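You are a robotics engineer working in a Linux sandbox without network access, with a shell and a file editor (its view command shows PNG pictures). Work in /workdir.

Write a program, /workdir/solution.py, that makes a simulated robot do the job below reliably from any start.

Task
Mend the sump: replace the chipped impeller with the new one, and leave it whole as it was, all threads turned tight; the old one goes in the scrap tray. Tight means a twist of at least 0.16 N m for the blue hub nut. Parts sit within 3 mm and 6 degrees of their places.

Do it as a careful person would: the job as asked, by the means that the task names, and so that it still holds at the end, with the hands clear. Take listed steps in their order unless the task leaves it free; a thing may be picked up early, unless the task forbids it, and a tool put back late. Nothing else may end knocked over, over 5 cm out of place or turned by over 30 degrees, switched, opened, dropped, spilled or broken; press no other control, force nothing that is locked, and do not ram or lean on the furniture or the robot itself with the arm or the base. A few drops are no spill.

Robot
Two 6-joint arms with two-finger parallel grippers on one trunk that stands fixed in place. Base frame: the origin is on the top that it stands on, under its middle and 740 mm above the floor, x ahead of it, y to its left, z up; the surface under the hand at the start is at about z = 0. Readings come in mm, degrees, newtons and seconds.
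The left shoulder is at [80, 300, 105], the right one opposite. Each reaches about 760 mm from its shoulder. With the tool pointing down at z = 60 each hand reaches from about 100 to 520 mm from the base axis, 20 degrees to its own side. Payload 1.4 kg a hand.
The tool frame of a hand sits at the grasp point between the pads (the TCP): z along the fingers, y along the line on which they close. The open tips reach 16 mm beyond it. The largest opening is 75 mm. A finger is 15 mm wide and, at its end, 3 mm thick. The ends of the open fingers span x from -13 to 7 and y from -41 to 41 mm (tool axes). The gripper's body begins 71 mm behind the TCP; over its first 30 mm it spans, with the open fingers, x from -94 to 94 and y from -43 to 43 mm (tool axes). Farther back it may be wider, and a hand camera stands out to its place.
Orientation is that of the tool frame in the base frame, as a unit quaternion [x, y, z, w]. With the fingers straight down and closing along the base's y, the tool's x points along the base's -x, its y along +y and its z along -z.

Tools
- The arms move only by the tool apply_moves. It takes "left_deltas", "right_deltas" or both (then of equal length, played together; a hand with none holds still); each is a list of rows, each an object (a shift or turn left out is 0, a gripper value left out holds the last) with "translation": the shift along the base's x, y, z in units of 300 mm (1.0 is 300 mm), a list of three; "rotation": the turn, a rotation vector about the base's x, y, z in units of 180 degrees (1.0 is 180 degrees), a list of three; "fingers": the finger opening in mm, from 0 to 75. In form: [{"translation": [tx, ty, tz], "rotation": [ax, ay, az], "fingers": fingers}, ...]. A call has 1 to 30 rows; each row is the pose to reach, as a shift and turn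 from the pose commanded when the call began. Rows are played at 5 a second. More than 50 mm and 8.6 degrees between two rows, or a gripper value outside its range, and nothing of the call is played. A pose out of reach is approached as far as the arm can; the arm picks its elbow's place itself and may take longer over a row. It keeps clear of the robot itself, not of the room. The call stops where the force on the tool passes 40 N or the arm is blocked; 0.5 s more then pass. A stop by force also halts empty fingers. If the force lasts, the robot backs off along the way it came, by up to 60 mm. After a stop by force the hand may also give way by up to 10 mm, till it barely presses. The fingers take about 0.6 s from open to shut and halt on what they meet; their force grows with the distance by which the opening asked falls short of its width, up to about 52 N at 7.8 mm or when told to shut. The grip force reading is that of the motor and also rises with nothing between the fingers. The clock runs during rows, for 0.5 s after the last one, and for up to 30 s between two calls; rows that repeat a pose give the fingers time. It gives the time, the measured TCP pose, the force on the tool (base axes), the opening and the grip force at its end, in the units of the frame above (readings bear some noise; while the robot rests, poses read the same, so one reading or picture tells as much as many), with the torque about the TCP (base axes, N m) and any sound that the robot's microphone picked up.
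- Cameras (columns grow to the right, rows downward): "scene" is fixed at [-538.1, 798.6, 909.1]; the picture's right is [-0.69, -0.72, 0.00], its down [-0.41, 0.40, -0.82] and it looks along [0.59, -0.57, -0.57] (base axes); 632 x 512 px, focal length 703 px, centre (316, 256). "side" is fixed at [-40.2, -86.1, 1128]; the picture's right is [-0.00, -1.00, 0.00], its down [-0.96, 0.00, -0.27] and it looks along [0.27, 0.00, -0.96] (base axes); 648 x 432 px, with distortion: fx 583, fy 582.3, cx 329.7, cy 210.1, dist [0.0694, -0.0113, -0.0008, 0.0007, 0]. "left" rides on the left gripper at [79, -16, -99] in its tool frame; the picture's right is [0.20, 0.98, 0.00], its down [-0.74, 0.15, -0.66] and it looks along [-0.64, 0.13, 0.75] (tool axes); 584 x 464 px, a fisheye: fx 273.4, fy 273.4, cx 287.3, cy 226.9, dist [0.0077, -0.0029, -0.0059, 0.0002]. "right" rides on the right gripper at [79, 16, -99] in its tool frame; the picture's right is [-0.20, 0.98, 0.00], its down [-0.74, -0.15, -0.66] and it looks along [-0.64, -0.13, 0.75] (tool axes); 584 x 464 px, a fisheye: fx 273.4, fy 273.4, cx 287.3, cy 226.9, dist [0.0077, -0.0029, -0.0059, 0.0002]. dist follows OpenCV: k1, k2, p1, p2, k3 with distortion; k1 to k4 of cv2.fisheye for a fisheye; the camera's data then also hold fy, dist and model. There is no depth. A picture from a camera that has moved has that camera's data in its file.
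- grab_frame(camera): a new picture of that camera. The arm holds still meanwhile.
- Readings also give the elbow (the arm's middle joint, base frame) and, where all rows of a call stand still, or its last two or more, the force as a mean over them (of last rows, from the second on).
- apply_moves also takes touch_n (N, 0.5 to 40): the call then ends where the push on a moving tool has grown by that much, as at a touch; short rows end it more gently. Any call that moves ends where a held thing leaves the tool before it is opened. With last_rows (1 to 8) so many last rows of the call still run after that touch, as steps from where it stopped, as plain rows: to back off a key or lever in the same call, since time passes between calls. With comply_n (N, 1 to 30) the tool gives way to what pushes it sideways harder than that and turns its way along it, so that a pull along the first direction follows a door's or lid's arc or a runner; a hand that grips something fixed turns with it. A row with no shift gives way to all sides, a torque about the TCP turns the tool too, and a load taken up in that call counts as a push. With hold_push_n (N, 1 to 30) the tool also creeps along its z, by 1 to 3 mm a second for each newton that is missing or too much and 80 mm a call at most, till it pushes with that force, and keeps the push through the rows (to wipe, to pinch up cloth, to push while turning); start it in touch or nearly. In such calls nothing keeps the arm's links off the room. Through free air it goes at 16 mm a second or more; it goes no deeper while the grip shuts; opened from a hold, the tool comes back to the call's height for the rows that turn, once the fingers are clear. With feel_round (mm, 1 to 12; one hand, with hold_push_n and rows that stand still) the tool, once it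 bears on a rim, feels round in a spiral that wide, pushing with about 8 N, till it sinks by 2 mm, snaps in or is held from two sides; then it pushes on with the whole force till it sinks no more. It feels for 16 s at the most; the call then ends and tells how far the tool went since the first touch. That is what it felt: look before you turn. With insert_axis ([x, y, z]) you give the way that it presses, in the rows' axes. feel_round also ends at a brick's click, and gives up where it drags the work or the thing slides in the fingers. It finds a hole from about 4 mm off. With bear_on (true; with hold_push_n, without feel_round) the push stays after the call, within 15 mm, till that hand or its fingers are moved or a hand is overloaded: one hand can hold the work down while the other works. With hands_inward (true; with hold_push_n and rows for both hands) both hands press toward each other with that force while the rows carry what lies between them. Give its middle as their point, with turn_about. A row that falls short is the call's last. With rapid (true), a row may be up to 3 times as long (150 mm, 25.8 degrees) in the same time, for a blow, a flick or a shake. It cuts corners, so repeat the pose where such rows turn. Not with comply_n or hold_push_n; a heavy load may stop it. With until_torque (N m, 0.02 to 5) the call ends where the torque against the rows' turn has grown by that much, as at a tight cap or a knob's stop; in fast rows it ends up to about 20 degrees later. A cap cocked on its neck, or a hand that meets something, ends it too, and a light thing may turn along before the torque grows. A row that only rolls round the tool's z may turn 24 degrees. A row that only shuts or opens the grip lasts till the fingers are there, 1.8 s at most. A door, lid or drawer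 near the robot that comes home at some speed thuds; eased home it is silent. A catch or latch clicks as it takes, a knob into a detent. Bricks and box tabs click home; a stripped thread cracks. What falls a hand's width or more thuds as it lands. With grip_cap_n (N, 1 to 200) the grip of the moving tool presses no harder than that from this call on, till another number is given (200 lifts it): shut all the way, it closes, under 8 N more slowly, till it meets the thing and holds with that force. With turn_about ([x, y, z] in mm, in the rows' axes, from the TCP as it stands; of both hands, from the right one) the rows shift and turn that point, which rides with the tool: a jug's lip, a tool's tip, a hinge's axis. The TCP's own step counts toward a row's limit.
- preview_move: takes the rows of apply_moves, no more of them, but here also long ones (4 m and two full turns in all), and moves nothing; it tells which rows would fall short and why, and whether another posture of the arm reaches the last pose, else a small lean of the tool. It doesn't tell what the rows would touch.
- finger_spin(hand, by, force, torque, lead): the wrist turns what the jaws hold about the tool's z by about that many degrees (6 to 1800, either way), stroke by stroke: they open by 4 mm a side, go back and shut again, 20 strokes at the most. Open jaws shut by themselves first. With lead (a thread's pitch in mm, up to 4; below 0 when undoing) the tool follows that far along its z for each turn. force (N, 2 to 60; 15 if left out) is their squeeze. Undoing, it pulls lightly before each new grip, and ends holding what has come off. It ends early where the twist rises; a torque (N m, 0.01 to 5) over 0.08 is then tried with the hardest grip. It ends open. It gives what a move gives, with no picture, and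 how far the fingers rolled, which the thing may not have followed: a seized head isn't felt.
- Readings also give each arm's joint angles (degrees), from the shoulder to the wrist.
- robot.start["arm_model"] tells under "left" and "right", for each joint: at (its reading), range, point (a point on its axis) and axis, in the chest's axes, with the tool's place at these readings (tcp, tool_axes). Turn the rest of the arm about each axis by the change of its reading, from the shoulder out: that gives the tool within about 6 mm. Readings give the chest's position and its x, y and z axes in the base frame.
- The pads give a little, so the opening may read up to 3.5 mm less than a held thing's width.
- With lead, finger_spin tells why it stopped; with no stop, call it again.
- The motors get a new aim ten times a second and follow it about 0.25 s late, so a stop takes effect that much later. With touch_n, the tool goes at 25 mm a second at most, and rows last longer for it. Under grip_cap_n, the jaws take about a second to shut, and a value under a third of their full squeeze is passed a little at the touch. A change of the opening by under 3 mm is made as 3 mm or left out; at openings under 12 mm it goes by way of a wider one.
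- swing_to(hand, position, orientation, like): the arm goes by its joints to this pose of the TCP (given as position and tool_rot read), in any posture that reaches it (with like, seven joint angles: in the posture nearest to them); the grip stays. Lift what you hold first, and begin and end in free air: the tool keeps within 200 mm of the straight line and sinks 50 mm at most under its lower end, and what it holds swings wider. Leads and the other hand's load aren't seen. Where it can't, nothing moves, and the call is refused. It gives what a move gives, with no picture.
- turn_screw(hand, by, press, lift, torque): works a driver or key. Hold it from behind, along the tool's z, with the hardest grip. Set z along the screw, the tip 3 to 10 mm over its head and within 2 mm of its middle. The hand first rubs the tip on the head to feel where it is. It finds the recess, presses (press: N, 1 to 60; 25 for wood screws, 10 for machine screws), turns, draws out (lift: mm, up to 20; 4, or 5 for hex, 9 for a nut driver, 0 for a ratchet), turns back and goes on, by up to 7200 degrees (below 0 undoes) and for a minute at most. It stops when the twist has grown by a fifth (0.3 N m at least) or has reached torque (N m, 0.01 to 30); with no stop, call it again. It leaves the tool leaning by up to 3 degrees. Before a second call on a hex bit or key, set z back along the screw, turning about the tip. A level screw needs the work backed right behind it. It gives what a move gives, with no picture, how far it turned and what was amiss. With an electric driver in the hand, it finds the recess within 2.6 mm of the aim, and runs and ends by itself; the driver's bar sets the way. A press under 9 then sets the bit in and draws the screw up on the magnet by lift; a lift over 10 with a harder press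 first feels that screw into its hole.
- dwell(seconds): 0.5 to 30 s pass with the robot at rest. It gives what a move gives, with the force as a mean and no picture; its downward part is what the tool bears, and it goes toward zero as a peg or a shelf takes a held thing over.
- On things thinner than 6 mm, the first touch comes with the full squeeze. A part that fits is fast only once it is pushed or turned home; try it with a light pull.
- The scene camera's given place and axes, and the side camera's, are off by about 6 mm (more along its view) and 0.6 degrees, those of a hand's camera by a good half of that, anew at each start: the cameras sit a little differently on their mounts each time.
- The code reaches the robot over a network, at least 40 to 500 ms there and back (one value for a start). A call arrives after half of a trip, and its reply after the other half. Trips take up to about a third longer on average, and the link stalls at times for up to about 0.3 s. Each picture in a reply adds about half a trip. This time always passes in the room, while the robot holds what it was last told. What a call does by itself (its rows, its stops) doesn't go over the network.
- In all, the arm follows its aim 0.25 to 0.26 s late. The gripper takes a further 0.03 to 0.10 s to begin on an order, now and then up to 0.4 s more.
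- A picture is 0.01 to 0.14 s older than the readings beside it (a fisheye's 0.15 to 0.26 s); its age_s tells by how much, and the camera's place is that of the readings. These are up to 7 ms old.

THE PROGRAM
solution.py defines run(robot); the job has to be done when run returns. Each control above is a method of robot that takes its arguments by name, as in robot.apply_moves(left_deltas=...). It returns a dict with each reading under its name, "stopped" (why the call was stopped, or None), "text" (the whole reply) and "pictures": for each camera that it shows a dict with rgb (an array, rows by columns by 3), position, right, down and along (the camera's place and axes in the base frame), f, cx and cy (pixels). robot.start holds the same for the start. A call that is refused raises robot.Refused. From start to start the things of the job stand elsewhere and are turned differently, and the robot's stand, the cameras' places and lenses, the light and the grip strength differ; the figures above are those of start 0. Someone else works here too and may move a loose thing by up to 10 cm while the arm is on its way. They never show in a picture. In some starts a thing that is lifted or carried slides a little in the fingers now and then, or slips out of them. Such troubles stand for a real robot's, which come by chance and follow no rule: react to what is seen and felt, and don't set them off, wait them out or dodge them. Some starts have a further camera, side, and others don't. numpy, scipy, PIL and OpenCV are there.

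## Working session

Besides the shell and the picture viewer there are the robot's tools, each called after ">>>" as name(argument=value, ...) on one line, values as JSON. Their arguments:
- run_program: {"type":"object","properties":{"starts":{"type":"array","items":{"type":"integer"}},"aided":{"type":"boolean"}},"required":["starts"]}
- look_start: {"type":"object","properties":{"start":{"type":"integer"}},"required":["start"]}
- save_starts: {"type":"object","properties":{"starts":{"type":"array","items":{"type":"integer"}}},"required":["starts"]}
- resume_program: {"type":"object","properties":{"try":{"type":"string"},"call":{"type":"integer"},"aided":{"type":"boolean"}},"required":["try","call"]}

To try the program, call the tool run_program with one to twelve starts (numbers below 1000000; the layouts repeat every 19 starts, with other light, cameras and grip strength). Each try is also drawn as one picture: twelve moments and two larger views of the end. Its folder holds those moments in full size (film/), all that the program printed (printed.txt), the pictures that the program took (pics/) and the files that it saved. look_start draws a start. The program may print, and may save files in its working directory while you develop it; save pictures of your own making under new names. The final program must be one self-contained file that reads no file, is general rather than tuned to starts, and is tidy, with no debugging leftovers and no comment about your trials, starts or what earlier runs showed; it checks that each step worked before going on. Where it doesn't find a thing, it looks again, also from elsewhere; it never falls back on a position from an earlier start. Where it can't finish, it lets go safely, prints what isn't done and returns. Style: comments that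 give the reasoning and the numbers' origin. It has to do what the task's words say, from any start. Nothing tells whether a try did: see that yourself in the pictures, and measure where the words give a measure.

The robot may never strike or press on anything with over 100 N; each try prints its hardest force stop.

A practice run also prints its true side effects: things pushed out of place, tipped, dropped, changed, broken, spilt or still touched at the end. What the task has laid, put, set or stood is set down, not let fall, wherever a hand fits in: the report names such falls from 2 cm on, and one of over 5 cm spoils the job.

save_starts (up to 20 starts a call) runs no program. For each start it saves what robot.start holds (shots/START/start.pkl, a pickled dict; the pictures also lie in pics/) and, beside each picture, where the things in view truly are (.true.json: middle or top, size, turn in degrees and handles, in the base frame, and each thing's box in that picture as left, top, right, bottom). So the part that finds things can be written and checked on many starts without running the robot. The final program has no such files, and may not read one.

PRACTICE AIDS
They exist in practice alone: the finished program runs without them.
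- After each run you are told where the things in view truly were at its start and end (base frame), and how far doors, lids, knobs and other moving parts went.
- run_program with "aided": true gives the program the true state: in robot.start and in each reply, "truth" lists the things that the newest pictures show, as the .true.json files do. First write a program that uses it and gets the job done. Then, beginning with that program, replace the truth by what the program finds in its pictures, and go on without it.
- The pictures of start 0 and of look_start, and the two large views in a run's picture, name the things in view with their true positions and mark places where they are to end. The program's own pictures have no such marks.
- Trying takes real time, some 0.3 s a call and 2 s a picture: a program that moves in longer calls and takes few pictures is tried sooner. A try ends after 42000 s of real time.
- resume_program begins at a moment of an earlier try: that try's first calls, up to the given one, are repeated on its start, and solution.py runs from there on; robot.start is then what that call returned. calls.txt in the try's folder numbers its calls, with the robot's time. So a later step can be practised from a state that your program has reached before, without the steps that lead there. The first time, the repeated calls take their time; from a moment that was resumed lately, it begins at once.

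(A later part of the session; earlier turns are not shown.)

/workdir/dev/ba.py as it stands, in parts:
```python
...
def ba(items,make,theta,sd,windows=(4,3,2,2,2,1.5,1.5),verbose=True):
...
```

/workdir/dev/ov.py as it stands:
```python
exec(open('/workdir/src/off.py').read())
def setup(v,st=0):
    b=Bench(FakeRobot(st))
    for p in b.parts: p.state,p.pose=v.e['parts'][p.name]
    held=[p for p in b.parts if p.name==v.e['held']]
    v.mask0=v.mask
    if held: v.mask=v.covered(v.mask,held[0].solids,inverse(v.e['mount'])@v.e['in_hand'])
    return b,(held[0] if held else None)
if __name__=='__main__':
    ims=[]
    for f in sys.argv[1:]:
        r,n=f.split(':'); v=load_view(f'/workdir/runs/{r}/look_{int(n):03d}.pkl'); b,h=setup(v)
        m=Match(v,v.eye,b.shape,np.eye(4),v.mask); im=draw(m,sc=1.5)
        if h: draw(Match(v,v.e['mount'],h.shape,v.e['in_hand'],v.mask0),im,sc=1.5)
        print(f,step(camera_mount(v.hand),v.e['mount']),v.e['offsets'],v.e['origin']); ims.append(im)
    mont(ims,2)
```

>>> run_program(starts=[0,1,3,4,10,11,12,13,14,16,17,18], aided=true)

```text
start 0: the program ran to its end; ended at 1035 s after 582 calls; force stops 0; side effects: none; picture: runs/025_start0/film.png
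truly, at the start (base frame, mm): new impeller middle [83.0, 150.0, 11.0], turned 133.0 degrees; filter screen middle [283.0, 60.0, 83.0], turned -90.0 degrees; spare spray arm middle [283.0, 60.0, 104.0], turned -90.0 degrees; blue hub nut middle [283.0, 60.0, 125.0], turned -90.0 degrees; scrap tray top [314.0, -146.0, 4.0], turned 109.0 degrees; sump leaflet middle [506.0, -240.0, 133.0], turned -89.0 degrees; white key cap middle [348.0, 450.0, 14.0], turned -95.0 degrees; scrap tray middle [314.0, -146.0, 13.0], turned -71.0 degrees; purple key cap middle [348.0, 510.0, 14.0], turned -85.0 degrees; panel fascia middle [233.0, 475.0, 21.0], turned -92.0 degrees; thumb nut middle [418.0, 540.0, 8.0], turned -90.0 degrees; red key cap middle [348.0, 570.0, 14.0], turned -100.0 degrees; thumb nut middle [418.0, 610.0, 8.0], turned -90.0 degrees; green key cap middle [348.0, 630.0, 14.0], turned -80.0 degrees; grey bonnet middle [173.0, -600.0, 30.0], turned -90.0 degrees
truly, at the end (base frame, mm): new impeller middle [283.0, 14.0, 58.0], turned -136.0 degrees; filter screen middle [283.0, 60.0, 83.0], turned -90.0 degrees; spare spray arm middle [283.0, 60.0, 104.0], turned -90.0 degrees; blue hub nut middle [283.0, 60.0, 125.0], turned 23.0 degrees; chipped impeller middle [316.0, -147.0, 15.0], turned -71.0 degrees; scrap tray top [314.0, -146.0, 4.0], turned 109.0 degrees; panel fascia middle [233.0, 475.0, 21.0], turned -92.0 degrees; white key cap middle [348.0, 450.0, 14.0], turned -95.0 degrees; purple key cap middle [348.0, 510.0, 14.0], turned -85.0 degrees; sump leaflet middle [506.0, -240.0, 133.0], turned -89.0 degrees; scrap tray middle [314.0, -146.0, 13.0], turned -71.0 degrees; red key cap middle [348.0, 570.0, 14.0], turned -100.0 degrees;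 thumb nut middle [418.0, 540.0, 8.0], turned -90.0 degrees; grey bonnet middle [173.0, -600.0, 30.0], turned -90.0 degrees; green key cap middle [348.0, 630.0, 14.0], turned -80.0 degrees; thumb nut middle [418.0, 610.0, 8.0], turned -90.0 degrees
Trying again: the left hand was stopped

start 1: the program ran to its end; ended at 544 s after 578 calls; force stops 0; side effects: none; picture: runs/025_start1/film.png
truly, at the start (base frame, mm): new impeller middle [311.0, 137.0, 11.0], turned -41.0 degrees; filter screen middle [233.0, -40.0, 83.0], turned -90.0 degrees; spare spray arm middle [233.0, -40.0, 104.0], turned -90.0 degrees; blue hub nut middle [233.0, -40.0, 125.0], turned -90.0 degrees; scrap tray top [238.0, -238.0, 4.0], turned 103.0 degrees; scrap tray middle [238.0, -238.0, 13.0], turned -77.0 degrees; white key cap middle [298.0, 350.0, 14.0], turned -95.0 degrees; sump leaflet middle [478.0, -366.0, 133.0], turned -86.0 degrees; thumb nut middle [368.0, 440.0, 8.0], turned -90.0 degrees; purple key cap middle [298.0, 410.0, 14.0], turned -85.0 degrees; red key cap middle [298.0, 470.0, 14.0], turned -100.0 degrees; thumb nut middle [368.0, 510.0, 8.0], turned -90.0 degrees; panel fascia middle [183.0, 375.0, 21.0], turned -92.0 degrees; green key cap middle [298.0, 530.0, 14.0], turned -80.0 degrees; panel leaflet middle [522.0, 700.0, 133.0], turned -90.0 degrees
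truly, at the end (base frame, mm): new impeller middle [311.0, 137.0, 11.0], turned -41.0 degrees; filter screen middle [233.0, -40.0, 83.0], turned -90.0 degrees; spare spray arm middle [248.0, -489.0, 10.0], turned 135.0 degrees; blue hub nut middle [83.0, 50.0, 10.0], turned -138.0 degrees; scrap tray top [238.0, -238.0, 4.0], turned 103.0 degrees; white key cap middle [298.0, 350.0, 14.0], turned -95.0 degrees; purple key cap middle [298.0, 410.0, 14.0], turned -85.0 degrees; panel fascia middle [183.0, 375.0, 21.0], turned -92.0 degrees; red key cap middle [298.0, 470.0, 14.0], turned -100.0 degrees; scrap tray middle [238.0, -238.0, 13.0], turned -77.0 degrees; thumb nut middle [368.0, 440.0, 8.0], turned -90.0 degrees; sump leaflet middle [478.0, -366.0, 133.0], turned -86.0 degrees; green key cap middle [298.0, 530.0, 14.0], turned -80.0 degrees; grey bonnet middle [123.0, -700.0, 30.0], turned -90.0 degrees; panel leaflet middle [522.0, 700.0, 133.0], turned -90.0 degrees
Trying again: the spray arm is not where it was
Given up: the spray arm is nowhere to be seen

start 3: the program ran to its end; ended at 1091 s after 626 calls; force stops 7, the hardest at 63 N; side effects: none; picture: runs/025_start3/film.png
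truly, at the start (base frame, mm): new impeller middle [446.0, 260.0, 11.0], turned -143.0 degrees; filter screen middle [333.0, 60.0, 83.0], turned -90.0 degrees; spare spray arm middle [333.0, 60.0, 104.0], turned -90.0 degrees; blue hub nut middle [333.0, 60.0, 125.0], turned -90.0 degrees; scrap tray top [271.0, -165.0, 4.0], turned 112.0 degrees; white key cap middle [398.0, 450.0, 14.0], turned -95.0 degrees; scrap tray middle [271.0, -165.0, 13.0], turned -68.0 degrees; panel fascia middle [283.0, 475.0, 21.0], turned -92.0 degrees; purple key cap middle [398.0, 510.0, 14.0], turned -85.0 degrees; sump leaflet middle [596.0, -158.0, 133.0], turned -96.0 degrees; thumb nut middle [468.0, 540.0, 8.0], turned -90.0 degrees; red key cap middle [398.0, 570.0, 14.0], turned -100.0 degrees; thumb nut middle [468.0, 610.0, 8.0], turned -90.0 degrees; green key cap middle [398.0, 630.0, 14.0], turned -80.0 degrees; grey bonnet middle [223.0, -600.0, 30.0], turned -90.0 degrees; steel plunger middle [133.0, -618.0, 25.0], turned -90.0 degrees
truly, at the end (base frame, mm): new impeller middle [333.0, 14.0, 58.0], turned -129.0 degrees; filter screen middle [333.0, 59.0, 83.0], turned -90.0 degrees; spare spray arm middle [334.0, 60.0, 104.0], turned -90.0 degrees; blue hub nut middle [333.0, 60.0, 125.0], turned -97.0 degrees; chipped impeller middle [274.0, -167.0, 15.0], turned -69.0 degrees; scrap tray top [271.0, -165.0, 4.0], turned 112.0 degrees; panel fascia middle [283.0, 475.0, 21.0], turned -92.0 degrees; white key cap middle [398.0, 450.0, 14.0], turned -95.0 degrees; purple key cap middle [398.0, 510.0, 14.0], turned -85.0 degrees; scrap tray middle [271.0, -165.0, 13.0], turned -68.0 degrees; grey bonnet middle [223.0, -600.0, 30.0], turned -90.0 degrees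; thumb nut middle [468.0, 540.0, 8.0], turned -90.0 degrees; steel plunger middle [133.0, -618.0, 25.0], turned -90.0 degrees; green key cap middle [398.0, 630.0, 14.0], turned -80.0 degrees; thumb nut middle [468.0, 610.0, 8.0], turned -90.0 degrees; plunger block middle [133.0, -640.0, 8.0], turned -90.0 degrees
Trying again: the left hand was stopped
Trying again: the left hand was stopped
Trying again: the left hand was stopped
Trying again: the left hand was stopped
Trying again: the left hand was stopped
Trying again: the left hand was stopped
Trying again: the left hand was stopped

start 4: the program ran to its end; ended at 1096 s after 565 calls; force stops 0; side effects: none; picture: runs/025_start4/film.png
truly, at the start (base frame, mm): new impeller middle [109.0, -22.0, 11.0], turned -22.0 degrees; filter screen middle [333.0, -90.0, 83.0], turned -90.0 degrees; spare spray arm middle [333.0, -90.0, 104.0], turned -90.0 degrees; blue hub nut middle [333.0, -90.0, 125.0], turned -90.0 degrees; scrap tray top [331.0, -361.0, 4.0], turned 59.0 degrees; white key cap middle [398.0, 300.0, 14.0], turned -95.0 degrees; purple key cap middle [398.0, 360.0, 14.0], turned -85.0 degrees; scrap tray middle [331.0, -361.0, 13.0], turned -121.0 degrees; panel fascia middle [283.0, 325.0, 21.0], turned -92.0 degrees; thumb nut middle [468.0, 390.0, 8.0], turned -90.0 degrees; red key cap middle [398.0, 420.0, 14.0], turned -100.0 degrees; sump leaflet middle [569.0, -304.0, 133.0], turned -83.0 degrees; thumb nut middle [468.0, 460.0, 8.0], turned -90.0 degrees; green key cap middle [398.0, 480.0, 14.0], turned -80.0 degrees; panel leaflet middle [622.0, 650.0, 133.0], turned -90.0 degrees
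truly, at the end (base frame, mm): new impeller middle [333.0, -136.0, 58.0], turned -53.0 degrees; filter screen middle [334.0, -90.0, 83.0], turned -90.0 degrees; spare spray arm middle [333.0, -90.0, 104.0], turned -90.0 degrees; blue hub nut middle [333.0, -90.0, 125.0], turned -118.0 degrees; chipped impeller middle [337.0, -366.0, 15.0], turned -121.0 degrees; scrap tray top [331.0, -361.0, 4.0], turned 59.0 degrees; panel fascia middle [283.0, 325.0, 21.0], turned -92.0 degrees; scrap tray middle [331.0, -361.0, 13.0], turned -121.0 degrees; purple key cap middle [398.0, 360.0, 14.0], turned -85.0 degrees; white key cap middle [398.0, 300.0, 14.0], turned -95.0 degrees; red key cap middle [398.0, 420.0, 14.0], turned -100.0 degrees; green key cap middle [398.0, 480.0, 14.0], turned -80.0 degrees; thumb nut middle [468.0, 390.0, 8.0], turned -90.0 degrees; thumb nut middle [468.0, 460.0, 8.0], turned -90.0 degrees; sump leaflet middle [569.0, -304.0, 133.0], turned -83.0 degrees; grey bonnet middle [223.0, -750.0, 30.0], turned -90.0 degrees

start 10: the program ran to its end; ended at 1141 s after 891 calls; force stops 1, the hardest at 41 N; side effects: none; picture: runs/025_start10/film.png
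truly, at the start (base frame, mm): new impeller middle [159.0, 127.0, 11.0], turned 118.0 degrees; filter screen middle [233.0, -90.0, 83.0], turned -90.0 degrees; spare spray arm middle [233.0, -90.0, 104.0], turned -90.0 degrees; blue hub nut middle [233.0, -90.0, 125.0], turned -90.0 degrees; scrap tray top [238.0, -326.0, 4.0], turned 57.0 degrees; white key cap middle [298.0, 300.0, 14.0], turned -95.0 degrees; scrap tray middle [238.0, -326.0, 13.0], turned -123.0 degrees; thumb nut middle [368.0, 390.0, 8.0], turned -90.0 degrees; purple key cap middle [298.0, 360.0, 14.0], turned -85.0 degrees; sump leaflet middle [467.0, -324.0, 133.0], turned -85.0 degrees; red key cap middle [298.0, 420.0, 14.0], turned -100.0 degrees; thumb nut middle [368.0, 460.0, 8.0], turned -90.0 degrees; green key cap middle [298.0, 480.0, 14.0], turned -80.0 degrees; panel fascia middle [183.0, 325.0, 21.0], turned -92.0 degrees; panel leaflet middle [522.0, 650.0, 133.0], turned -90.0 degrees
truly, at the end (base frame, mm): new impeller middle [233.0, -136.0, 58.0], turned 87.0 degrees; filter screen middle [233.0, -90.0, 83.0], turned -90.0 degrees; spare spray arm middle [233.0, -90.0, 104.0], turned -90.0 degrees; blue hub nut middle [233.0, -90.0, 125.0], turned 25.0 degrees; chipped impeller middle [236.0, -330.0, 15.0], turned -109.0 degrees; scrap tray top [238.0, -327.0, 4.0], turned 57.0 degrees; purple key cap middle [298.0, 360.0, 14.0], turned -85.0 degrees; white key cap middle [298.0, 300.0, 14.0], turned -95.0 degrees; red key cap middle [298.0, 420.0, 14.0], turned -100.0 degrees; scrap tray middle [238.0, -327.0, 13.0], turned -123.0 degrees; panel fascia middle [183.0, 325.0, 21.0], turned -92.0 degrees; thumb nut middle [368.0, 390.0, 8.0], turned -90.0 degrees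; sump leaflet middle [467.0, -324.0, 133.0], turned -85.0 degrees; panel leaflet middle [522.0, 650.0, 133.0], turned -90.0 degrees; grey bonnet middle [123.0, -750.0, 30.0], turned -90.0 degrees
Trying again: the right hand was stopped
Trying again: the hub nut sticks
Trying again: the filter screen slipped out of the left hand

start 11: the program ran to its end; ended at 1097 s after 654 calls; force stops 1, the hardest at 41 N; side effects: none; picture: runs/025_start11/film.png
truly, at the start (base frame, mm): new impeller middle [273.0, 170.0, 11.0], turned 82.0 degrees; filter screen middle [233.0, 10.0, 83.0], turned -90.0 degrees; spare spray arm middle [233.0, 10.0, 104.0], turned -90.0 degrees; blue hub nut middle [233.0, 10.0, 125.0], turned -90.0 degrees; scrap tray top [281.0, -179.0, 4.0], turned 96.0 degrees; sump leaflet middle [512.0, -341.0, 133.0], turned -89.0 degrees; white key cap middle [298.0, 400.0, 14.0], turned -95.0 degrees; scrap tray middle [281.0, -179.0, 13.0], turned -84.0 degrees; purple key cap middle [298.0, 460.0, 14.0], turned -85.0 degrees; thumb nut middle [368.0, 490.0, 8.0], turned -90.0 degrees; panel fascia middle [183.0, 425.0, 21.0], turned -92.0 degrees; red key cap middle [298.0, 520.0, 14.0], turned -100.0 degrees; thumb nut middle [368.0, 560.0, 8.0], turned -90.0 degrees; green key cap middle [298.0, 580.0, 14.0], turned -80.0 degrees
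truly, at the end (base frame, mm): new impeller middle [233.0, -36.0, 58.0], turned 20.0 degrees; filter screen middle [233.0, 10.0, 83.0], turned -91.0 degrees; spare spray arm middle [234.0, 10.0, 104.0], turned -90.0 degrees; blue hub nut middle [233.0, 10.0, 125.0], turned 11.0 degrees; chipped impeller middle [283.0, -182.0, 15.0], turned -84.0 degrees; scrap tray top [281.0, -179.0, 4.0], turned 96.0 degrees; white key cap middle [298.0, 400.0, 14.0], turned -95.0 degrees; panel fascia middle [183.0, 425.0, 21.0], turned -92.0 degrees; scrap tray middle [281.0, -179.0, 13.0], turned -84.0 degrees; sump leaflet middle [512.0, -341.0, 133.0], turned -89.0 degrees; green key cap middle [298.0, 580.0, 14.0], turned -80.0 degrees; thumb nut middle [368.0, 560.0, 8.0], turned -90.0 degrees; grey bonnet middle [123.0, -650.0, 30.0], turned -90.0 degrees; steel plunger middle [33.0, -668.0, 25.0], turned -90.0 degrees; grey bonnet middle [123.0, -735.0, 30.0], turned -90.0 degrees; plunger block middle [33.0, -690.0, 8.0], turned -90.0 degrees
Trying again: the left hand was stopped
Trying again: the left hand was stopped

start 12: the program ran to its end; ended at 787 s after 485 calls; force stops 2, the hardest at 43 N; side effects: none; picture: runs/025_start12/film.png
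truly, at the start (base frame, mm): new impeller middle [28.0, 124.0, 11.0], turned -43.0 degrees; filter screen middle [233.0, 60.0, 83.0], turned -90.0 degrees; spare spray arm middle [233.0, 60.0, 104.0], turned -90.0 degrees; blue hub nut middle [233.0, 60.0, 125.0], turned -90.0 degrees; scrap tray top [292.0, -211.0, 4.0], turned 71.0 degrees; sump leaflet middle [516.0, -243.0, 133.0], turned -90.0 degrees; scrap tray middle [292.0, -211.0, 13.0], turned -109.0 degrees; white key cap middle [298.0, 450.0, 14.0], turned -95.0 degrees; purple key cap middle [298.0, 510.0, 14.0], turned -85.0 degrees; thumb nut middle [368.0, 540.0, 8.0], turned -90.0 degrees; panel fascia middle [183.0, 475.0, 21.0], turned -92.0 degrees; red key cap middle [298.0, 570.0, 14.0], turned -100.0 degrees; thumb nut middle [368.0, 610.0, 8.0], turned -90.0 degrees; green key cap middle [298.0, 630.0, 14.0], turned -80.0 degrees; grey bonnet middle [123.0, -600.0, 30.0], turned -90.0 degrees
truly, at the end (base frame, mm): new impeller middle [248.0, 17.0, 65.0], turned -62.0 degrees; debris cup middle [233.0, 106.0, 57.0], turned -90.0 degrees; filter screen middle [367.0, 359.0, 11.0], turned -75.0 degrees; spare spray arm middle [338.0, 225.0, 10.0], turned -15.0 degrees; blue hub nut middle [380.0, 135.0, 10.0], turned -10.0 degrees; chipped impeller middle [291.0, -213.0, 15.0], turned -79.0 degrees; scrap tray top [292.0, -211.0, 4.0], turned 71.0 degrees; white key cap middle [298.0, 450.0, 14.0], turned -95.0 degrees; panel fascia middle [183.0, 475.0, 21.0], turned -92.0 degrees; scrap tray middle [292.0, -211.0, 13.0], turned -109.0 degrees; purple key cap middle [298.0, 510.0, 14.0], turned -85.0 degrees; thumb nut middle [368.0, 540.0, 8.0], turned -90.0 degrees; red key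 cap middle [298.0, 570.0, 14.0], turned -100.0 degrees; sump leaflet middle [516.0, -243.0, 133.0], turned -90.0 degrees; green key cap middle [298.0, 630.0, 14.0], turned -80.0 degrees; thumb nut middle [368.0, 610.0, 8.0], turned -90.0 degrees
Trying again: the left hand was stopped
Trying again: the left hand was stopped
Trying again: the left hand was stopped
Trying again: the left hand was stopped
Trying again: the new impeller is not where it was
Given up: the new impeller is nowhere to be seen

start 13: the program did not end by itself; ended at 17560 s after 153688 calls; force stops 0; side effects: none; picture: runs/025_start13/film.png
truly, at the start (base frame, mm): new impeller middle [21.0, 173.0, 11.0], turned 14.0 degrees; filter screen middle [333.0, 110.0, 83.0], turned -90.0 degrees; spare spray arm middle [333.0, 110.0, 104.0], turned -90.0 degrees; blue hub nut middle [333.0, 110.0, 125.0], turned -90.0 degrees; scrap tray top [360.0, -156.0, 4.0], turned 61.0 degrees; scrap tray middle [360.0, -156.0, 13.0], turned -119.0 degrees; sump leaflet middle [563.0, -146.0, 133.0], turned -94.0 degrees; white key cap middle [398.0, 500.0, 14.0], turned -95.0 degrees; panel fascia middle [283.0, 525.0, 21.0], turned -92.0 degrees; purple key cap middle [398.0, 560.0, 14.0], turned -85.0 degrees; thumb nut middle [468.0, 590.0, 8.0], turned -90.0 degrees; grey bonnet middle [223.0, -550.0, 30.0], turned -90.0 degrees; red key cap middle [398.0, 620.0, 14.0], turned -100.0 degrees; thumb nut middle [468.0, 660.0, 8.0], turned -90.0 degrees; steel plunger middle [133.0, -568.0, 25.0], turned -90.0 degrees; grey bonnet middle [223.0, -635.0, 30.0], turned -90.0 degrees
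truly, at the end (base frame, mm): new impeller middle [21.0, 173.0, 11.0], turned 14.0 degrees; debris cup middle [333.0, 156.0, 57.0], turned -90.0 degrees; filter screen middle [198.0, -112.0, 11.0], turned -135.0 degrees; spare spray arm middle [349.0, 276.0, 10.0], turned 0.0 degrees; blue hub nut middle [184.0, 34.0, 10.0], turned 162.0 degrees; chipped impeller middle [359.0, -161.0, 15.0], turned -74.0 degrees; scrap tray top [360.0, -156.0, 4.0], turned 61.0 degrees; panel fascia middle [283.0, 525.0, 21.0], turned -92.0 degrees; grey bonnet middle [223.0, -550.0, 30.0], turned -90.0 degrees; white key cap middle [398.0, 500.0, 14.0], turned -95.0 degrees; scrap tray middle [360.0, -156.0, 13.0], turned -119.0 degrees; steel plunger middle [133.0, -568.0, 25.0], turned -90.0 degrees; plunger block middle [133.0, -590.0, 8.0], turned -90.0 degrees; grey bonnet middle [223.0, -635.0, 30.0], turned -90.0 degrees; steel plunger middle [133.0, -612.0, 25.0], turned -90.0 degrees; red key cap middle [398.0, 620.0, 14.0], turned -100.0 degrees

start 14: the program ran to its end; ended at 757 s after 488 calls; force stops 4, the hardest at 45 N; side effects: none; picture: runs/025_start14/film.png
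truly, at the start (base frame, mm): new impeller middle [170.0, 231.0, 11.0], turned -55.0 degrees; filter screen middle [283.0, 60.0, 83.0], turned -90.0 degrees; spare spray arm middle [283.0, 60.0, 104.0], turned -90.0 degrees; blue hub nut middle [283.0, 60.0, 125.0], turned -90.0 degrees; scrap tray top [243.0, -229.0, 4.0], turned 111.0 degrees; sump leaflet middle [526.0, -180.0, 133.0], turned -83.0 degrees; white key cap middle [348.0, 450.0, 14.0], turned -95.0 degrees; scrap tray middle [243.0, -229.0, 13.0], turned -69.0 degrees; purple key cap middle [348.0, 510.0, 14.0], turned -85.0 degrees; panel fascia middle [233.0, 475.0, 21.0], turned -92.0 degrees; thumb nut middle [418.0, 540.0, 8.0], turned -90.0 degrees; red key cap middle [348.0, 570.0, 14.0], turned -100.0 degrees; thumb nut middle [418.0, 610.0, 8.0], turned -90.0 degrees; green key cap middle [348.0, 630.0, 14.0], turned -80.0 degrees; grey bonnet middle [173.0, -600.0, 30.0], turned -90.0 degrees
truly, at the end (base frame, mm): new impeller middle [295.0, 3.0, 64.0], turned -107.0 degrees; debris cup middle [283.0, 106.0, 57.0], turned -90.0 degrees; filter screen middle [373.0, 285.0, 11.0], turned -45.0 degrees; spare spray arm middle [134.0, 16.0, 10.0], turned -90.0 degrees; blue hub nut middle [434.0, 166.0, 10.0], turned -126.0 degrees; chipped impeller middle [245.0, -230.0, 15.0], turned -85.0 degrees; scrap tray top [243.0, -229.0, 4.0], turned 111.0 degrees; white key cap middle [348.0, 450.0, 14.0], turned -95.0 degrees; panel fascia middle [233.0, 475.0, 21.0], turned -92.0 degrees; scrap tray middle [243.0, -229.0, 13.0], turned -69.0 degrees; purple key cap middle [348.0, 510.0, 14.0], turned -85.0 degrees; red key cap middle [348.0, 570.0, 14.0], turned -100.0 degrees; thumb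 nut middle [418.0, 540.0, 8.0], turned -90.0 degrees; grey bonnet middle [173.0, -600.0, 30.0], turned -90.0 degrees; sump leaflet middle [526.0, -180.0, 133.0], turned -83.0 degrees; green key cap middle [348.0, 630.0, 14.0], turned -80.0 degrees
Trying again: the new impeller sits askew in the fingers
Trying again: the left hand was stopped
Trying again: the left hand was stopped
Trying again: the left hand was stopped
Trying again: the left hand was stopped
Trying again: the left hand was stopped
Trying again: the new impeller is not where it was
Given up: the new impeller is nowhere to be seen

start 16: the program ran to its end; ended at 938 s after 549 calls; force stops 0; side effects: none; picture: runs/025_start16/film.png
truly, at the start (base frame, mm): new impeller middle [96.0, 71.0, 11.0], turned 0.0 degrees; filter screen middle [333.0, 110.0, 83.0], turned -90.0 degrees; spare spray arm middle [333.0, 110.0, 104.0], turned -90.0 degrees; blue hub nut middle [333.0, 110.0, 125.0], turned -90.0 degrees; scrap tray top [361.0, -158.0, 4.0], turned 118.0 degrees; scrap tray middle [361.0, -158.0, 13.0], turned -62.0 degrees; white key cap middle [398.0, 500.0, 14.0], turned -95.0 degrees; panel fascia middle [283.0, 525.0, 21.0], turned -92.0 degrees; purple key cap middle [398.0, 560.0, 14.0], turned -85.0 degrees; sump leaflet middle [609.0, -98.0, 133.0], turned -87.0 degrees; thumb nut middle [468.0, 590.0, 8.0], turned -90.0 degrees; grey bonnet middle [223.0, -550.0, 30.0], turned -90.0 degrees; red key cap middle [398.0, 620.0, 14.0], turned -100.0 degrees; thumb nut middle [468.0, 660.0, 8.0], turned -90.0 degrees; steel plunger middle [133.0, -568.0, 25.0], turned -90.0 degrees; grey bonnet middle [223.0, -635.0, 30.0], turned -90.0 degrees
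truly, at the end (base frame, mm): new impeller middle [333.0, 64.0, 58.0], turned 75.0 degrees; filter screen middle [333.0, 110.0, 83.0], turned -90.0 degrees; spare spray arm middle [333.0, 110.0, 104.0], turned -90.0 degrees; blue hub nut middle [333.0, 110.0, 125.0], turned -108.0 degrees; chipped impeller middle [365.0, -159.0, 15.0], turned -77.0 degrees; scrap tray top [361.0, -158.0, 4.0], turned 118.0 degrees; panel fascia middle [283.0, 525.0, 21.0], turned -92.0 degrees; white key cap middle [398.0, 500.0, 14.0], turned -95.0 degrees; grey bonnet middle [223.0, -550.0, 30.0], turned -90.0 degrees; scrap tray middle [361.0, -158.0, 13.0], turned -62.0 degrees; purple key cap middle [398.0, 560.0, 14.0], turned -85.0 degrees; steel plunger middle [133.0, -568.0, 25.0], turned -90.0 degrees; plunger block middle [133.0, -590.0, 8.0], turned -90.0 degrees; grey bonnet middle [223.0, -635.0, 30.0], turned -90.0 degrees; steel plunger middle [133.0, -612.0, 25.0], turned -90.0 degrees; red key cap middle [398.0, 620.0, 14.0], turned -100.0 degrees

start 17: the program ran to its end; ended at 790 s after 495 calls; force stops 10, the hardest at 52 N; side effects: debris cup is still touched; picture: runs/025_start17/film.png
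truly, at the start (base frame, mm): new impeller middle [97.0, 154.0, 11.0], turned 62.0 degrees; filter screen middle [233.0, 10.0, 83.0], turned -90.0 degrees; spare spray arm middle [233.0, 10.0, 104.0], turned -90.0 degrees; blue hub nut middle [233.0, 10.0, 125.0], turned -90.0 degrees; scrap tray top [285.0, -296.0, 4.0], turned 57.0 degrees; sump leaflet middle [490.0, -344.0, 133.0], turned -91.0 degrees; scrap tray middle [285.0, -296.0, 13.0], turned -123.0 degrees; white key cap middle [298.0, 400.0, 14.0], turned -95.0 degrees; purple key cap middle [298.0, 460.0, 14.0], turned -85.0 degrees; thumb nut middle [368.0, 490.0, 8.0], turned -90.0 degrees; panel fascia middle [183.0, 425.0, 21.0], turned -92.0 degrees; red key cap middle [298.0, 520.0, 14.0], turned -100.0 degrees; thumb nut middle [368.0, 560.0, 8.0], turned -90.0 degrees; green key cap middle [298.0, 580.0, 14.0], turned -80.0 degrees
truly, at the end (base frame, mm): new impeller middle [233.0, -36.0, 59.0], turned 35.0 degrees; debris cup middle [232.0, 55.0, 57.0], turned -106.0 degrees; filter screen middle [367.0, 309.0, 11.0], turned -30.0 degrees; spare spray arm middle [363.0, 196.0, 10.0], turned -14.0 degrees; blue hub nut middle [324.0, -140.0, 10.0], turned 177.0 degrees; chipped impeller middle [285.0, -298.0, 15.0], turned -108.0 degrees; scrap tray top [285.0, -296.0, 4.0], turned 57.0 degrees; scrap tray middle [285.0, -296.0, 13.0], turned -123.0 degrees; sump leaflet middle [490.0, -344.0, 133.0], turned -91.0 degrees; grey bonnet middle [123.0, -650.0, 30.0], turned -90.0 degrees; white key cap middle [298.0, 400.0, 14.0], turned -95.0 degrees; panel fascia middle [183.0, 425.0, 21.0], turned -92.0 degrees; steel plunger middle [33.0, -668.0, 25.0], turned -90.0 degrees; purple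 key cap middle [298.0, 460.0, 14.0], turned -85.0 degrees; grey bonnet middle [123.0, -735.0, 30.0], turned -90.0 degrees; plunger block middle [33.0, -690.0, 8.0], turned -90.0 degrees
Trying again: the left hand was stopped
Trying again: the left hand was stopped
Trying again: the left hand was stopped
Trying again: the left hand was stopped
Trying again: the left hand was stopped
Trying again: the left hand was stopped
Trying again: the left hand was stopped
Trying again: the left hand was stopped
Trying again: the left hand was stopped
Trying again: the left hand was stopped
Trying again: the left hand was stopped
Trying again: the left hand was stopped
Trying again: the left hand was stopped
Trying again: the left hand was stopped
Trying again: the left hand was stopped
Given up: too much went wrong

start 18: the program ran to its end; ended at 1033 s after 592 calls; force stops 0; side effects: none; picture: runs/025_start18/film.png
truly, at the start (base frame, mm): new impeller middle [287.0, 244.0, 11.0], turned -105.0 degrees; filter screen middle [283.0, 110.0, 83.0], turned -90.0 degrees; spare spray arm middle [283.0, 110.0, 104.0], turned -90.0 degrees; blue hub nut middle [283.0, 110.0, 125.0], turned -90.0 degrees; scrap tray top [300.0, -169.0, 4.0], turned 83.0 degrees; scrap tray middle [300.0, -169.0, 13.0], turned -97.0 degrees; sump leaflet middle [549.0, -135.0, 133.0], turned -88.0 degrees; white key cap middle [348.0, 500.0, 14.0], turned -95.0 degrees; purple key cap middle [348.0, 560.0, 14.0], turned -85.0 degrees; panel fascia middle [233.0, 525.0, 21.0], turned -92.0 degrees; thumb nut middle [418.0, 590.0, 8.0], turned -90.0 degrees; red key cap middle [348.0, 620.0, 14.0], turned -100.0 degrees; grey bonnet middle [173.0, -550.0,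 30.0], turned -90.0 degrees; thumb nut middle [418.0, 660.0, 8.0], turned -90.0 degrees; green key cap middle [348.0, 680.0, 14.0], turned -80.0 degrees; grey bonnet middle [173.0, -635.0, 30.0], turned -90.0 degrees
truly, at the end (base frame, mm): new impeller middle [283.0, 64.0, 58.0], turned -136.0 degrees; filter screen middle [284.0, 110.0, 83.0], turned -90.0 degrees; spare spray arm middle [283.0, 110.0, 104.0], turned -90.0 degrees; blue hub nut middle [283.0, 110.0, 125.0], turned -101.0 degrees; chipped impeller middle [301.0, -171.0, 15.0], turned 128.0 degrees; scrap tray top [300.0, -169.0, 4.0], turned 83.0 degrees; panel fascia middle [233.0, 525.0, 21.0], turned -92.0 degrees; white key cap middle [348.0, 500.0, 14.0], turned -95.0 degrees; scrap tray middle [300.0, -169.0, 13.0], turned -97.0 degrees; grey bonnet middle [173.0, -550.0, 30.0], turned -90.0 degrees; purple key cap middle [348.0, 560.0, 14.0], turned -85.0 degrees; steel plunger middle [83.0, -568.0, 25.0], turned -90.0 degrees; red key cap middle [348.0, 620.0, 14.0], turned -100.0 degrees; thumb nut middle [418.0, 590.0, 8.0], turned -90.0 degrees; grey bonnet middle [173.0, -635.0, 30.0], turned -90.0 degrees; plunger block middle [83.0, -590.0, 8.0], turned -90.0 degrees
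```

```bash
cd /workdir
for s in 0 3 10 11 12 14 17; do echo == $s; grep -E 'STEP|!!.*(stop|heard|reach)' runs/025_start$s/log.txt | sed -E 's/, .head pan[^]]*\].//; s/.head pan[^]]*\].,? ?//; s/; the commanded.*//; s/STEP //' | cut -c1-150 | awk 'NR>4' | head -40 | tr '\n' '|' | cut -c1-1700; echo; done
```

```text
== 0
372 c143 empty left|394 c158 take_off spray arm|436 c182 take_off filter screen|479 c208 scrap chipped impeller|   !! 500.3 ['heard: pop']|521 c236 put_on new impeller|562 c266 snap_on left|   !! 569.5 ['heard: snap']|  -> True|580 c282 put_on filter screen|625 c316 slip_on left|  -> True|635 c325 put_on spray arm|671 c349 slip_on left|  -> True|680 c356 put_on hub nut|732 c398 start_nut left|  -> True|745 c407 tighten_nut left|   !! 1013.6 ['stopped in row 3 (left hand): the torque grew by the amount asked|1030 c502 finish|

== 3
500 c235 scrap chipped impeller|   !! 524.9 ['heard: pop']|546 c267 put_on new impeller|599 c314 snap_on left|   !! 603.2 ['stops so far: 1, the hardest at 40 N', 'stopped in row 2 (left hand): the force on the tool passed its limit at 40 N (the readings are f|603 !!!! Mishap the left hand was stopped|603 c318 empty left|   !! 604.4 ['heard: snap', 'stops so far: 1, the hardest at 40 N']|   !! 605.2 ['stops so far: 1, the hardest at 40 N']|   !! 606.0 ['stops so far: 1, the hardest at 40 N']|   !! 607.2 ['stops so far: 1, the hardest at 40 N']|   !! 609.3 ['stops so far: 1, the hardest at 40 N']|   !! 615.1 ['stops so far: 1, the hardest at 40 N']|615 c324 put_on filter screen|   !! 617.0 ['stops so far: 2, the hardest at 44 N', 'stopped in row 6 (left hand): the force on the tool passed its limit at 44 N (the readings are f|617 !!!! Mishap the left hand was stopped|617 c325 put_on filter screen|   !! 619.6 ['stops so far: 3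, the hardest at 45 N', 'stopped in row 10 (left hand): the force on the tool passed its limit at 45 N (the readings are |620 !!!! Mishap the left hand was stopped|620 c326 put_on filter screen|   !! 623.4 ['stops so far: 4, the hardest at 63 N', 'stopped in row 16 (left hand): the force on the tool passed its limit at 63 N (the readings are |623 !!!! Mishap the left hand was stopped|623 c327 put_on filter screen|   !! 625.8 ['stops so far: 5, the hardest at 63 N', 'stopped in row 9 (left hand): the force on the tool passed its limit at 43 N (the readings are f|626 !!!! Mishap the left hand was stopped|626 c328 put_on filter screen|   !! 627.1 ['stops so far: 6, the hardest at 63 N', 'stopped in row 3 (left hand): the force on the tool passed its limit

== 10
415 c149 empty right|   !! 416.1 ['stops so far: 1, the hardest at 41 N']|   !! 417.0 ['stops so far: 1, the hardest at 41 N']|   !! 418.0 ['stops so far: 1, the hardest at 41 N']|   !! 418.9 ['stops so far: 1, the hardest at 41 N']|   !! 419.8 ['stops so far: 1, the hardest at 41 N']|   !! 420.7 ['stops so far: 1, the hardest at 41 N']|   !! 421.6 ['stops so far: 1, the hardest at 41 N']|   !! 422.5 ['stops so far: 1, the hardest at 41 N']|   !! 423.4 ['stops so far: 1, the hardest at 41 N']|423 !!!! Mishap the hub nut sticks|423 c158 empty right|   !! 424.3 ['stops so far: 1, the hardest at 41 N']|   !! 425.2 ['stops so far: 1, the hardest at 41 N']|   !! 426.4 ['stops so far: 1, the hardest at 41 N']|   !! 433.2 ['stops so far: 1, the hardest at 41 N']|   !! 434.4 ['stops so far: 1, the hardest at 41 N']|   !! 436.0 ['stops so far: 1, the hardest at 41 N']|   !! 436.9 ['stops so far: 1, the hardest at 41 N']|   !! 437.8 ['stops so far: 1, the hardest at 41 N']|   !! 439.1 ['stops so far: 1, the hardest at 41 N']|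   !! 439.9 ['stops so far: 1, the hardest at 41 N']|   !! 441.2 ['stops so far: 1, the hardest at 41 N']|   !! 442.9 ['stops so far: 1, the hardest at 41 N']|   !! 444.2 ['stops so far: 1, the hardest at 41 N']|   !! 445.4 ['stops so far: 1, the hardest at 41 N']|445 c172 take_off spray arm|   !! 449.1 ['stops so far: 1, the hardest at 41 N']|   !! 451.4 ['stops so far: 1, the hardest at 41 N']|   !! 452.6 ['stops so far: 1, the hardest at 41 N']|   !! 455.2 ['stops so far: 1, the hardest at 41 N']|   !! 460.9 ['stops so far: 1, the hardest at 41 N']|   !! 462.1 ['stops so far: 1, the hardest at 41 N']|   !! 463.8 ['stops so far: 1, the hardest at 41 N']|   !!

== 11
358 c130 empty left|382 c144 take_off spray arm|425 c168 take_off filter screen|468 c192 scrap chipped impeller|   !! 487.9 ['heard: pop']|511 c222 put_on new impeller|   !! 565.3 ['stops so far: 1, the hardest at 41 N', 'stopped in row 1 (left hand): the force on the tool passed its limit at 41 N (the readings are f|565 !!!! Mishap the left hand was stopped|565 c269 empty left|   !! 566.6 ['stops so far: 1, the hardest at 41 N']|   !! 567.5 ['stops so far: 1, the hardest at 41 N']|   !! 568.3 ['stops so far: 1, the hardest at 41 N']|   !! 569.6 ['stops so far: 1, the hardest at 41 N']|   !! 571.5 ['stops so far: 1, the hardest at 41 N']|   !! 572.9 ['stops so far: 1, the hardest at 41 N']|573 c275 put_on new impeller|   !! 579.8 ['stops so far: 1, the hardest at 41 N']|   !! 580.6 ['stops so far: 1, the hardest at 41 N']|   !! 586.0 ['stops so far: 1, the hardest at 41 N']|   !! 587.2 ['stops so far: 1, the hardest at 41 N']|   !! 589.1 ['stops so far: 1, the hardest at 41 N']|   !! 590.0 ['stops so far: 1, the hardest at 41 N']|   !! 590.8 ['stops so far: 1, the hardest at 41 N']|   !! 591.9 ['stops so far: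 1, the hardest at 41 N']|   !! 593.2 ['stops so far: 1, the hardest at 41 N']|   !! 594.6 ['stops so far: 1, the hardest at 41 N']|   !! 595.5 ['stops so far: 1, the hardest at 41 N']|   !! 596.3 ['stops so far: 1, the hardest at 41 N']|   !! 597.5 ['stops so far: 1, the hardest at 41 N']|   !! 599.0 ['stops so far: 1, the hardest at 41 N']|   !! 600.2 ['stops so far: 1, the hardest at 41 N']|   !! 601.4 ['stops so far: 1, the hardest at 41 N']|   !! 602.3 ['stops so far: 1, the hardest at 41 N']|   !! 603.1 ['stops so far: 1, the hardest at 41 N']|   !! 604.6 ['stop

== 12
433 c152 empty left|459 c165 take_off spray arm|511 c194 take_off filter screen|558 c219 scrap chipped impeller|   !! 583.6 ['heard: pop']|609 c248 put_on new impeller|   !! 626.4 ["left hand out of reach, approached as far as the arm can: row 1 (row 1: the arm would meet the robot's body; short by 3.0 mm and 0.0 deg|626 !!!! Mishap the left hand was stopped|626 c256 put_on new impeller|704 c313 snap_on left|   !! 705.6 ['stops so far: 1, the hardest at 43 N', 'stopped in row 2 (left hand): the force on the tool passed its limit at 43 N (the readings are f|706 !!!! Mishap the left hand was stopped|706 c314 empty left|   !! 706.9 ['stops so far: 1, the hardest at 43 N']|   !! 707.9 ['stops so far: 1, the hardest at 43 N']|   !! 708.9 ['stops so far: 1, the hardest at 43 N']|   !! 710.0 ['stops so far: 2, the hardest at 43 N', 'stopped in row 1 (left hand): the force on the tool passed its limit at 43 N (the readings are f|710 !!!! Mishap the left hand was stopped|710 c318 put_on new impeller|   !! 715.5 ['stops so far: 2, the hardest at 43 N']|   !! 721.5 ['stops so far: 2, the hardest at 43 N']|   !! 722.8 ['stops so far: 2, the hardest at 43 N']|723 !!!! Mishap the new impeller is not where it was|723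 c321 search new impeller|   !! 725.6 ['stops so far: 2, the hardest at 43 N']|   !! 726.9 ['stops so far: 2, the hardest at 43 N']|   !! 729.7 ['stops so far: 2, the hardest at 43 N']|   !! 731.2 ['stops so far: 2, the hardest at 43 N']|   !! 734.5 ['stops so far: 2, the hardest at 43 N']|   !! 735.8 ['stops so far: 2, the hardest at 43 N']|   !! 741.4 ['stops so far: 2, the hardest at 43 N']|   !! 742.7 ['stops so far: 2, the hardest at 43 N']|   !! 746.3 ['stops so far: 2

== 14
432 c195 scrap chipped impeller|   !! 454.8 ['heard: pop']|479 c222 put_on new impeller|519 !!!! Mishap the new impeller sits askew in the fingers|519 c248 empty left|   !! 523.5 ["left hand out of reach, approached as far as the arm can: row 1 (row 1: the arm can't take that pose from this posture; short by 0.0 mm |524 !!!! Mishap the left hand was stopped|524 c252 put_on new impeller|589 c302 snap_on left|   !! 594.4 ['stops so far: 1, the hardest at 42 N', 'stopped in row 2 (left hand): the force on the tool passed its limit at 42 N (the readings are f|594 !!!! Mishap the left hand was stopped|594 c307 empty left|   !! 595.5 ['stops so far: 1, the hardest at 42 N']|   !! 596.6 ['stops so far: 1, the hardest at 42 N']|   !! 597.8 ['stops so far: 1, the hardest at 42 N']|   !! 599.2 ['heard: snap', 'stops so far: 1, the hardest at 42 N']|   !! 601.3 ['stops so far: 1, the hardest at 42 N']|   !! 602.7 ['stops so far: 1, the hardest at 42 N']|603 c313 put_on new impeller|   !! 605.8 ['stops so far: 2, the hardest at 45 N', 'stopped in row 12 (left hand): the force on the tool passed its limit at 45 N (the readings are |606 !!!! Mishap the left hand was stopped|606 c314 put_on new impeller|   !! 609.8 ['stops so far: 2, the hardest at 45 N']|   !! 616.1 ['stops so far: 2, the hardest at 45 N']|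   !! 617.4 ['stops so far: 2, the hardest at 45 N']|   !! 619.4 ['stops so far: 2, the hardest at 45 N']|   !! 620.4 ['stops so far: 2, the hardest at 45 N']|   !! 621.3 ['stops so far: 2, the hardest at 45 N']|   !! 622.5 ['stops so far: 2, the hardest at 45 N']|   !! 623.6 ['stops so far: 2, the hardest at 45 N']|   !! 624.6 ['stops so far: 2, the hardest at 45 N']|   !! 625.5 ['s

== 17
520 c207 scrap chipped impeller|   !! 543.8 ['heard: pop']|572 c236 put_on new impeller|665 c284 snap_on left|   !! 669.7 ['stops so far: 1, the hardest at 42 N', 'stopped in row 2 (left hand): the force on the tool passed its limit at 42 N (the readings are f|670 !!!! Mishap the left hand was stopped|670 c288 empty left|   !! 671.3 ['stops so far: 1, the hardest at 42 N']|   !! 672.3 ['stops so far: 1, the hardest at 42 N']|   !! 673.3 ['stops so far: 1, the hardest at 42 N']|   !! 674.8 ['stops so far: 1, the hardest at 42 N']|   !! 676.9 ['stops so far: 1, the hardest at 42 N']|   !! 678.6 ['stops so far: 1, the hardest at 42 N']|679 c294 put_on new impeller|   !! 682.9 ['stops so far: 2, the hardest at 42 N', 'stopped in row 17 (left hand): the arm was blocked (hand on something outside)|683 !!!! Mishap the left hand was stopped|683 c295 put_on new impeller|   !! 688.5 ['stops so far: 2, the hardest at 42 N']|   !! 696.6 ['stops so far: 2, the hardest at 42 N']|   !! 697.9 ['stops so far: 2, the hardest at 42 N']|   !! 700.3 ['stops so far: 2, the hardest at 42 N']|   !! 701.4 ['stops so far: 2, the hardest at 42 N']|   !! 702.5 ['stops so far: 2, the hardest at 42 N']|   !! 703.9 ['stops so far: 2, the hardest at 42 N']|   !! 704.9 ['stops so far: 2, the hardest at 42 N']|   !! 706.7 ['stops so far: 2, the hardest at 42 N']|   !! 708.4 ['stops so far: 2, the hardest at 42 N']|   !!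 709.4 ['stops so far: 2, the hardest at 42 N']|   !! 710.5 ['stops so far: 2, the hardest at 42 N']|   !! 711.8 ['stops so far: 2, the hardest at 42 N']|   !! 714.3 ['stops so far: 2, the hardest at 42 N']|   !! 715.6 ['stops so far: 2, the hardest at 42 N']|   !! 717.3 ['stops so far: 2, 
```

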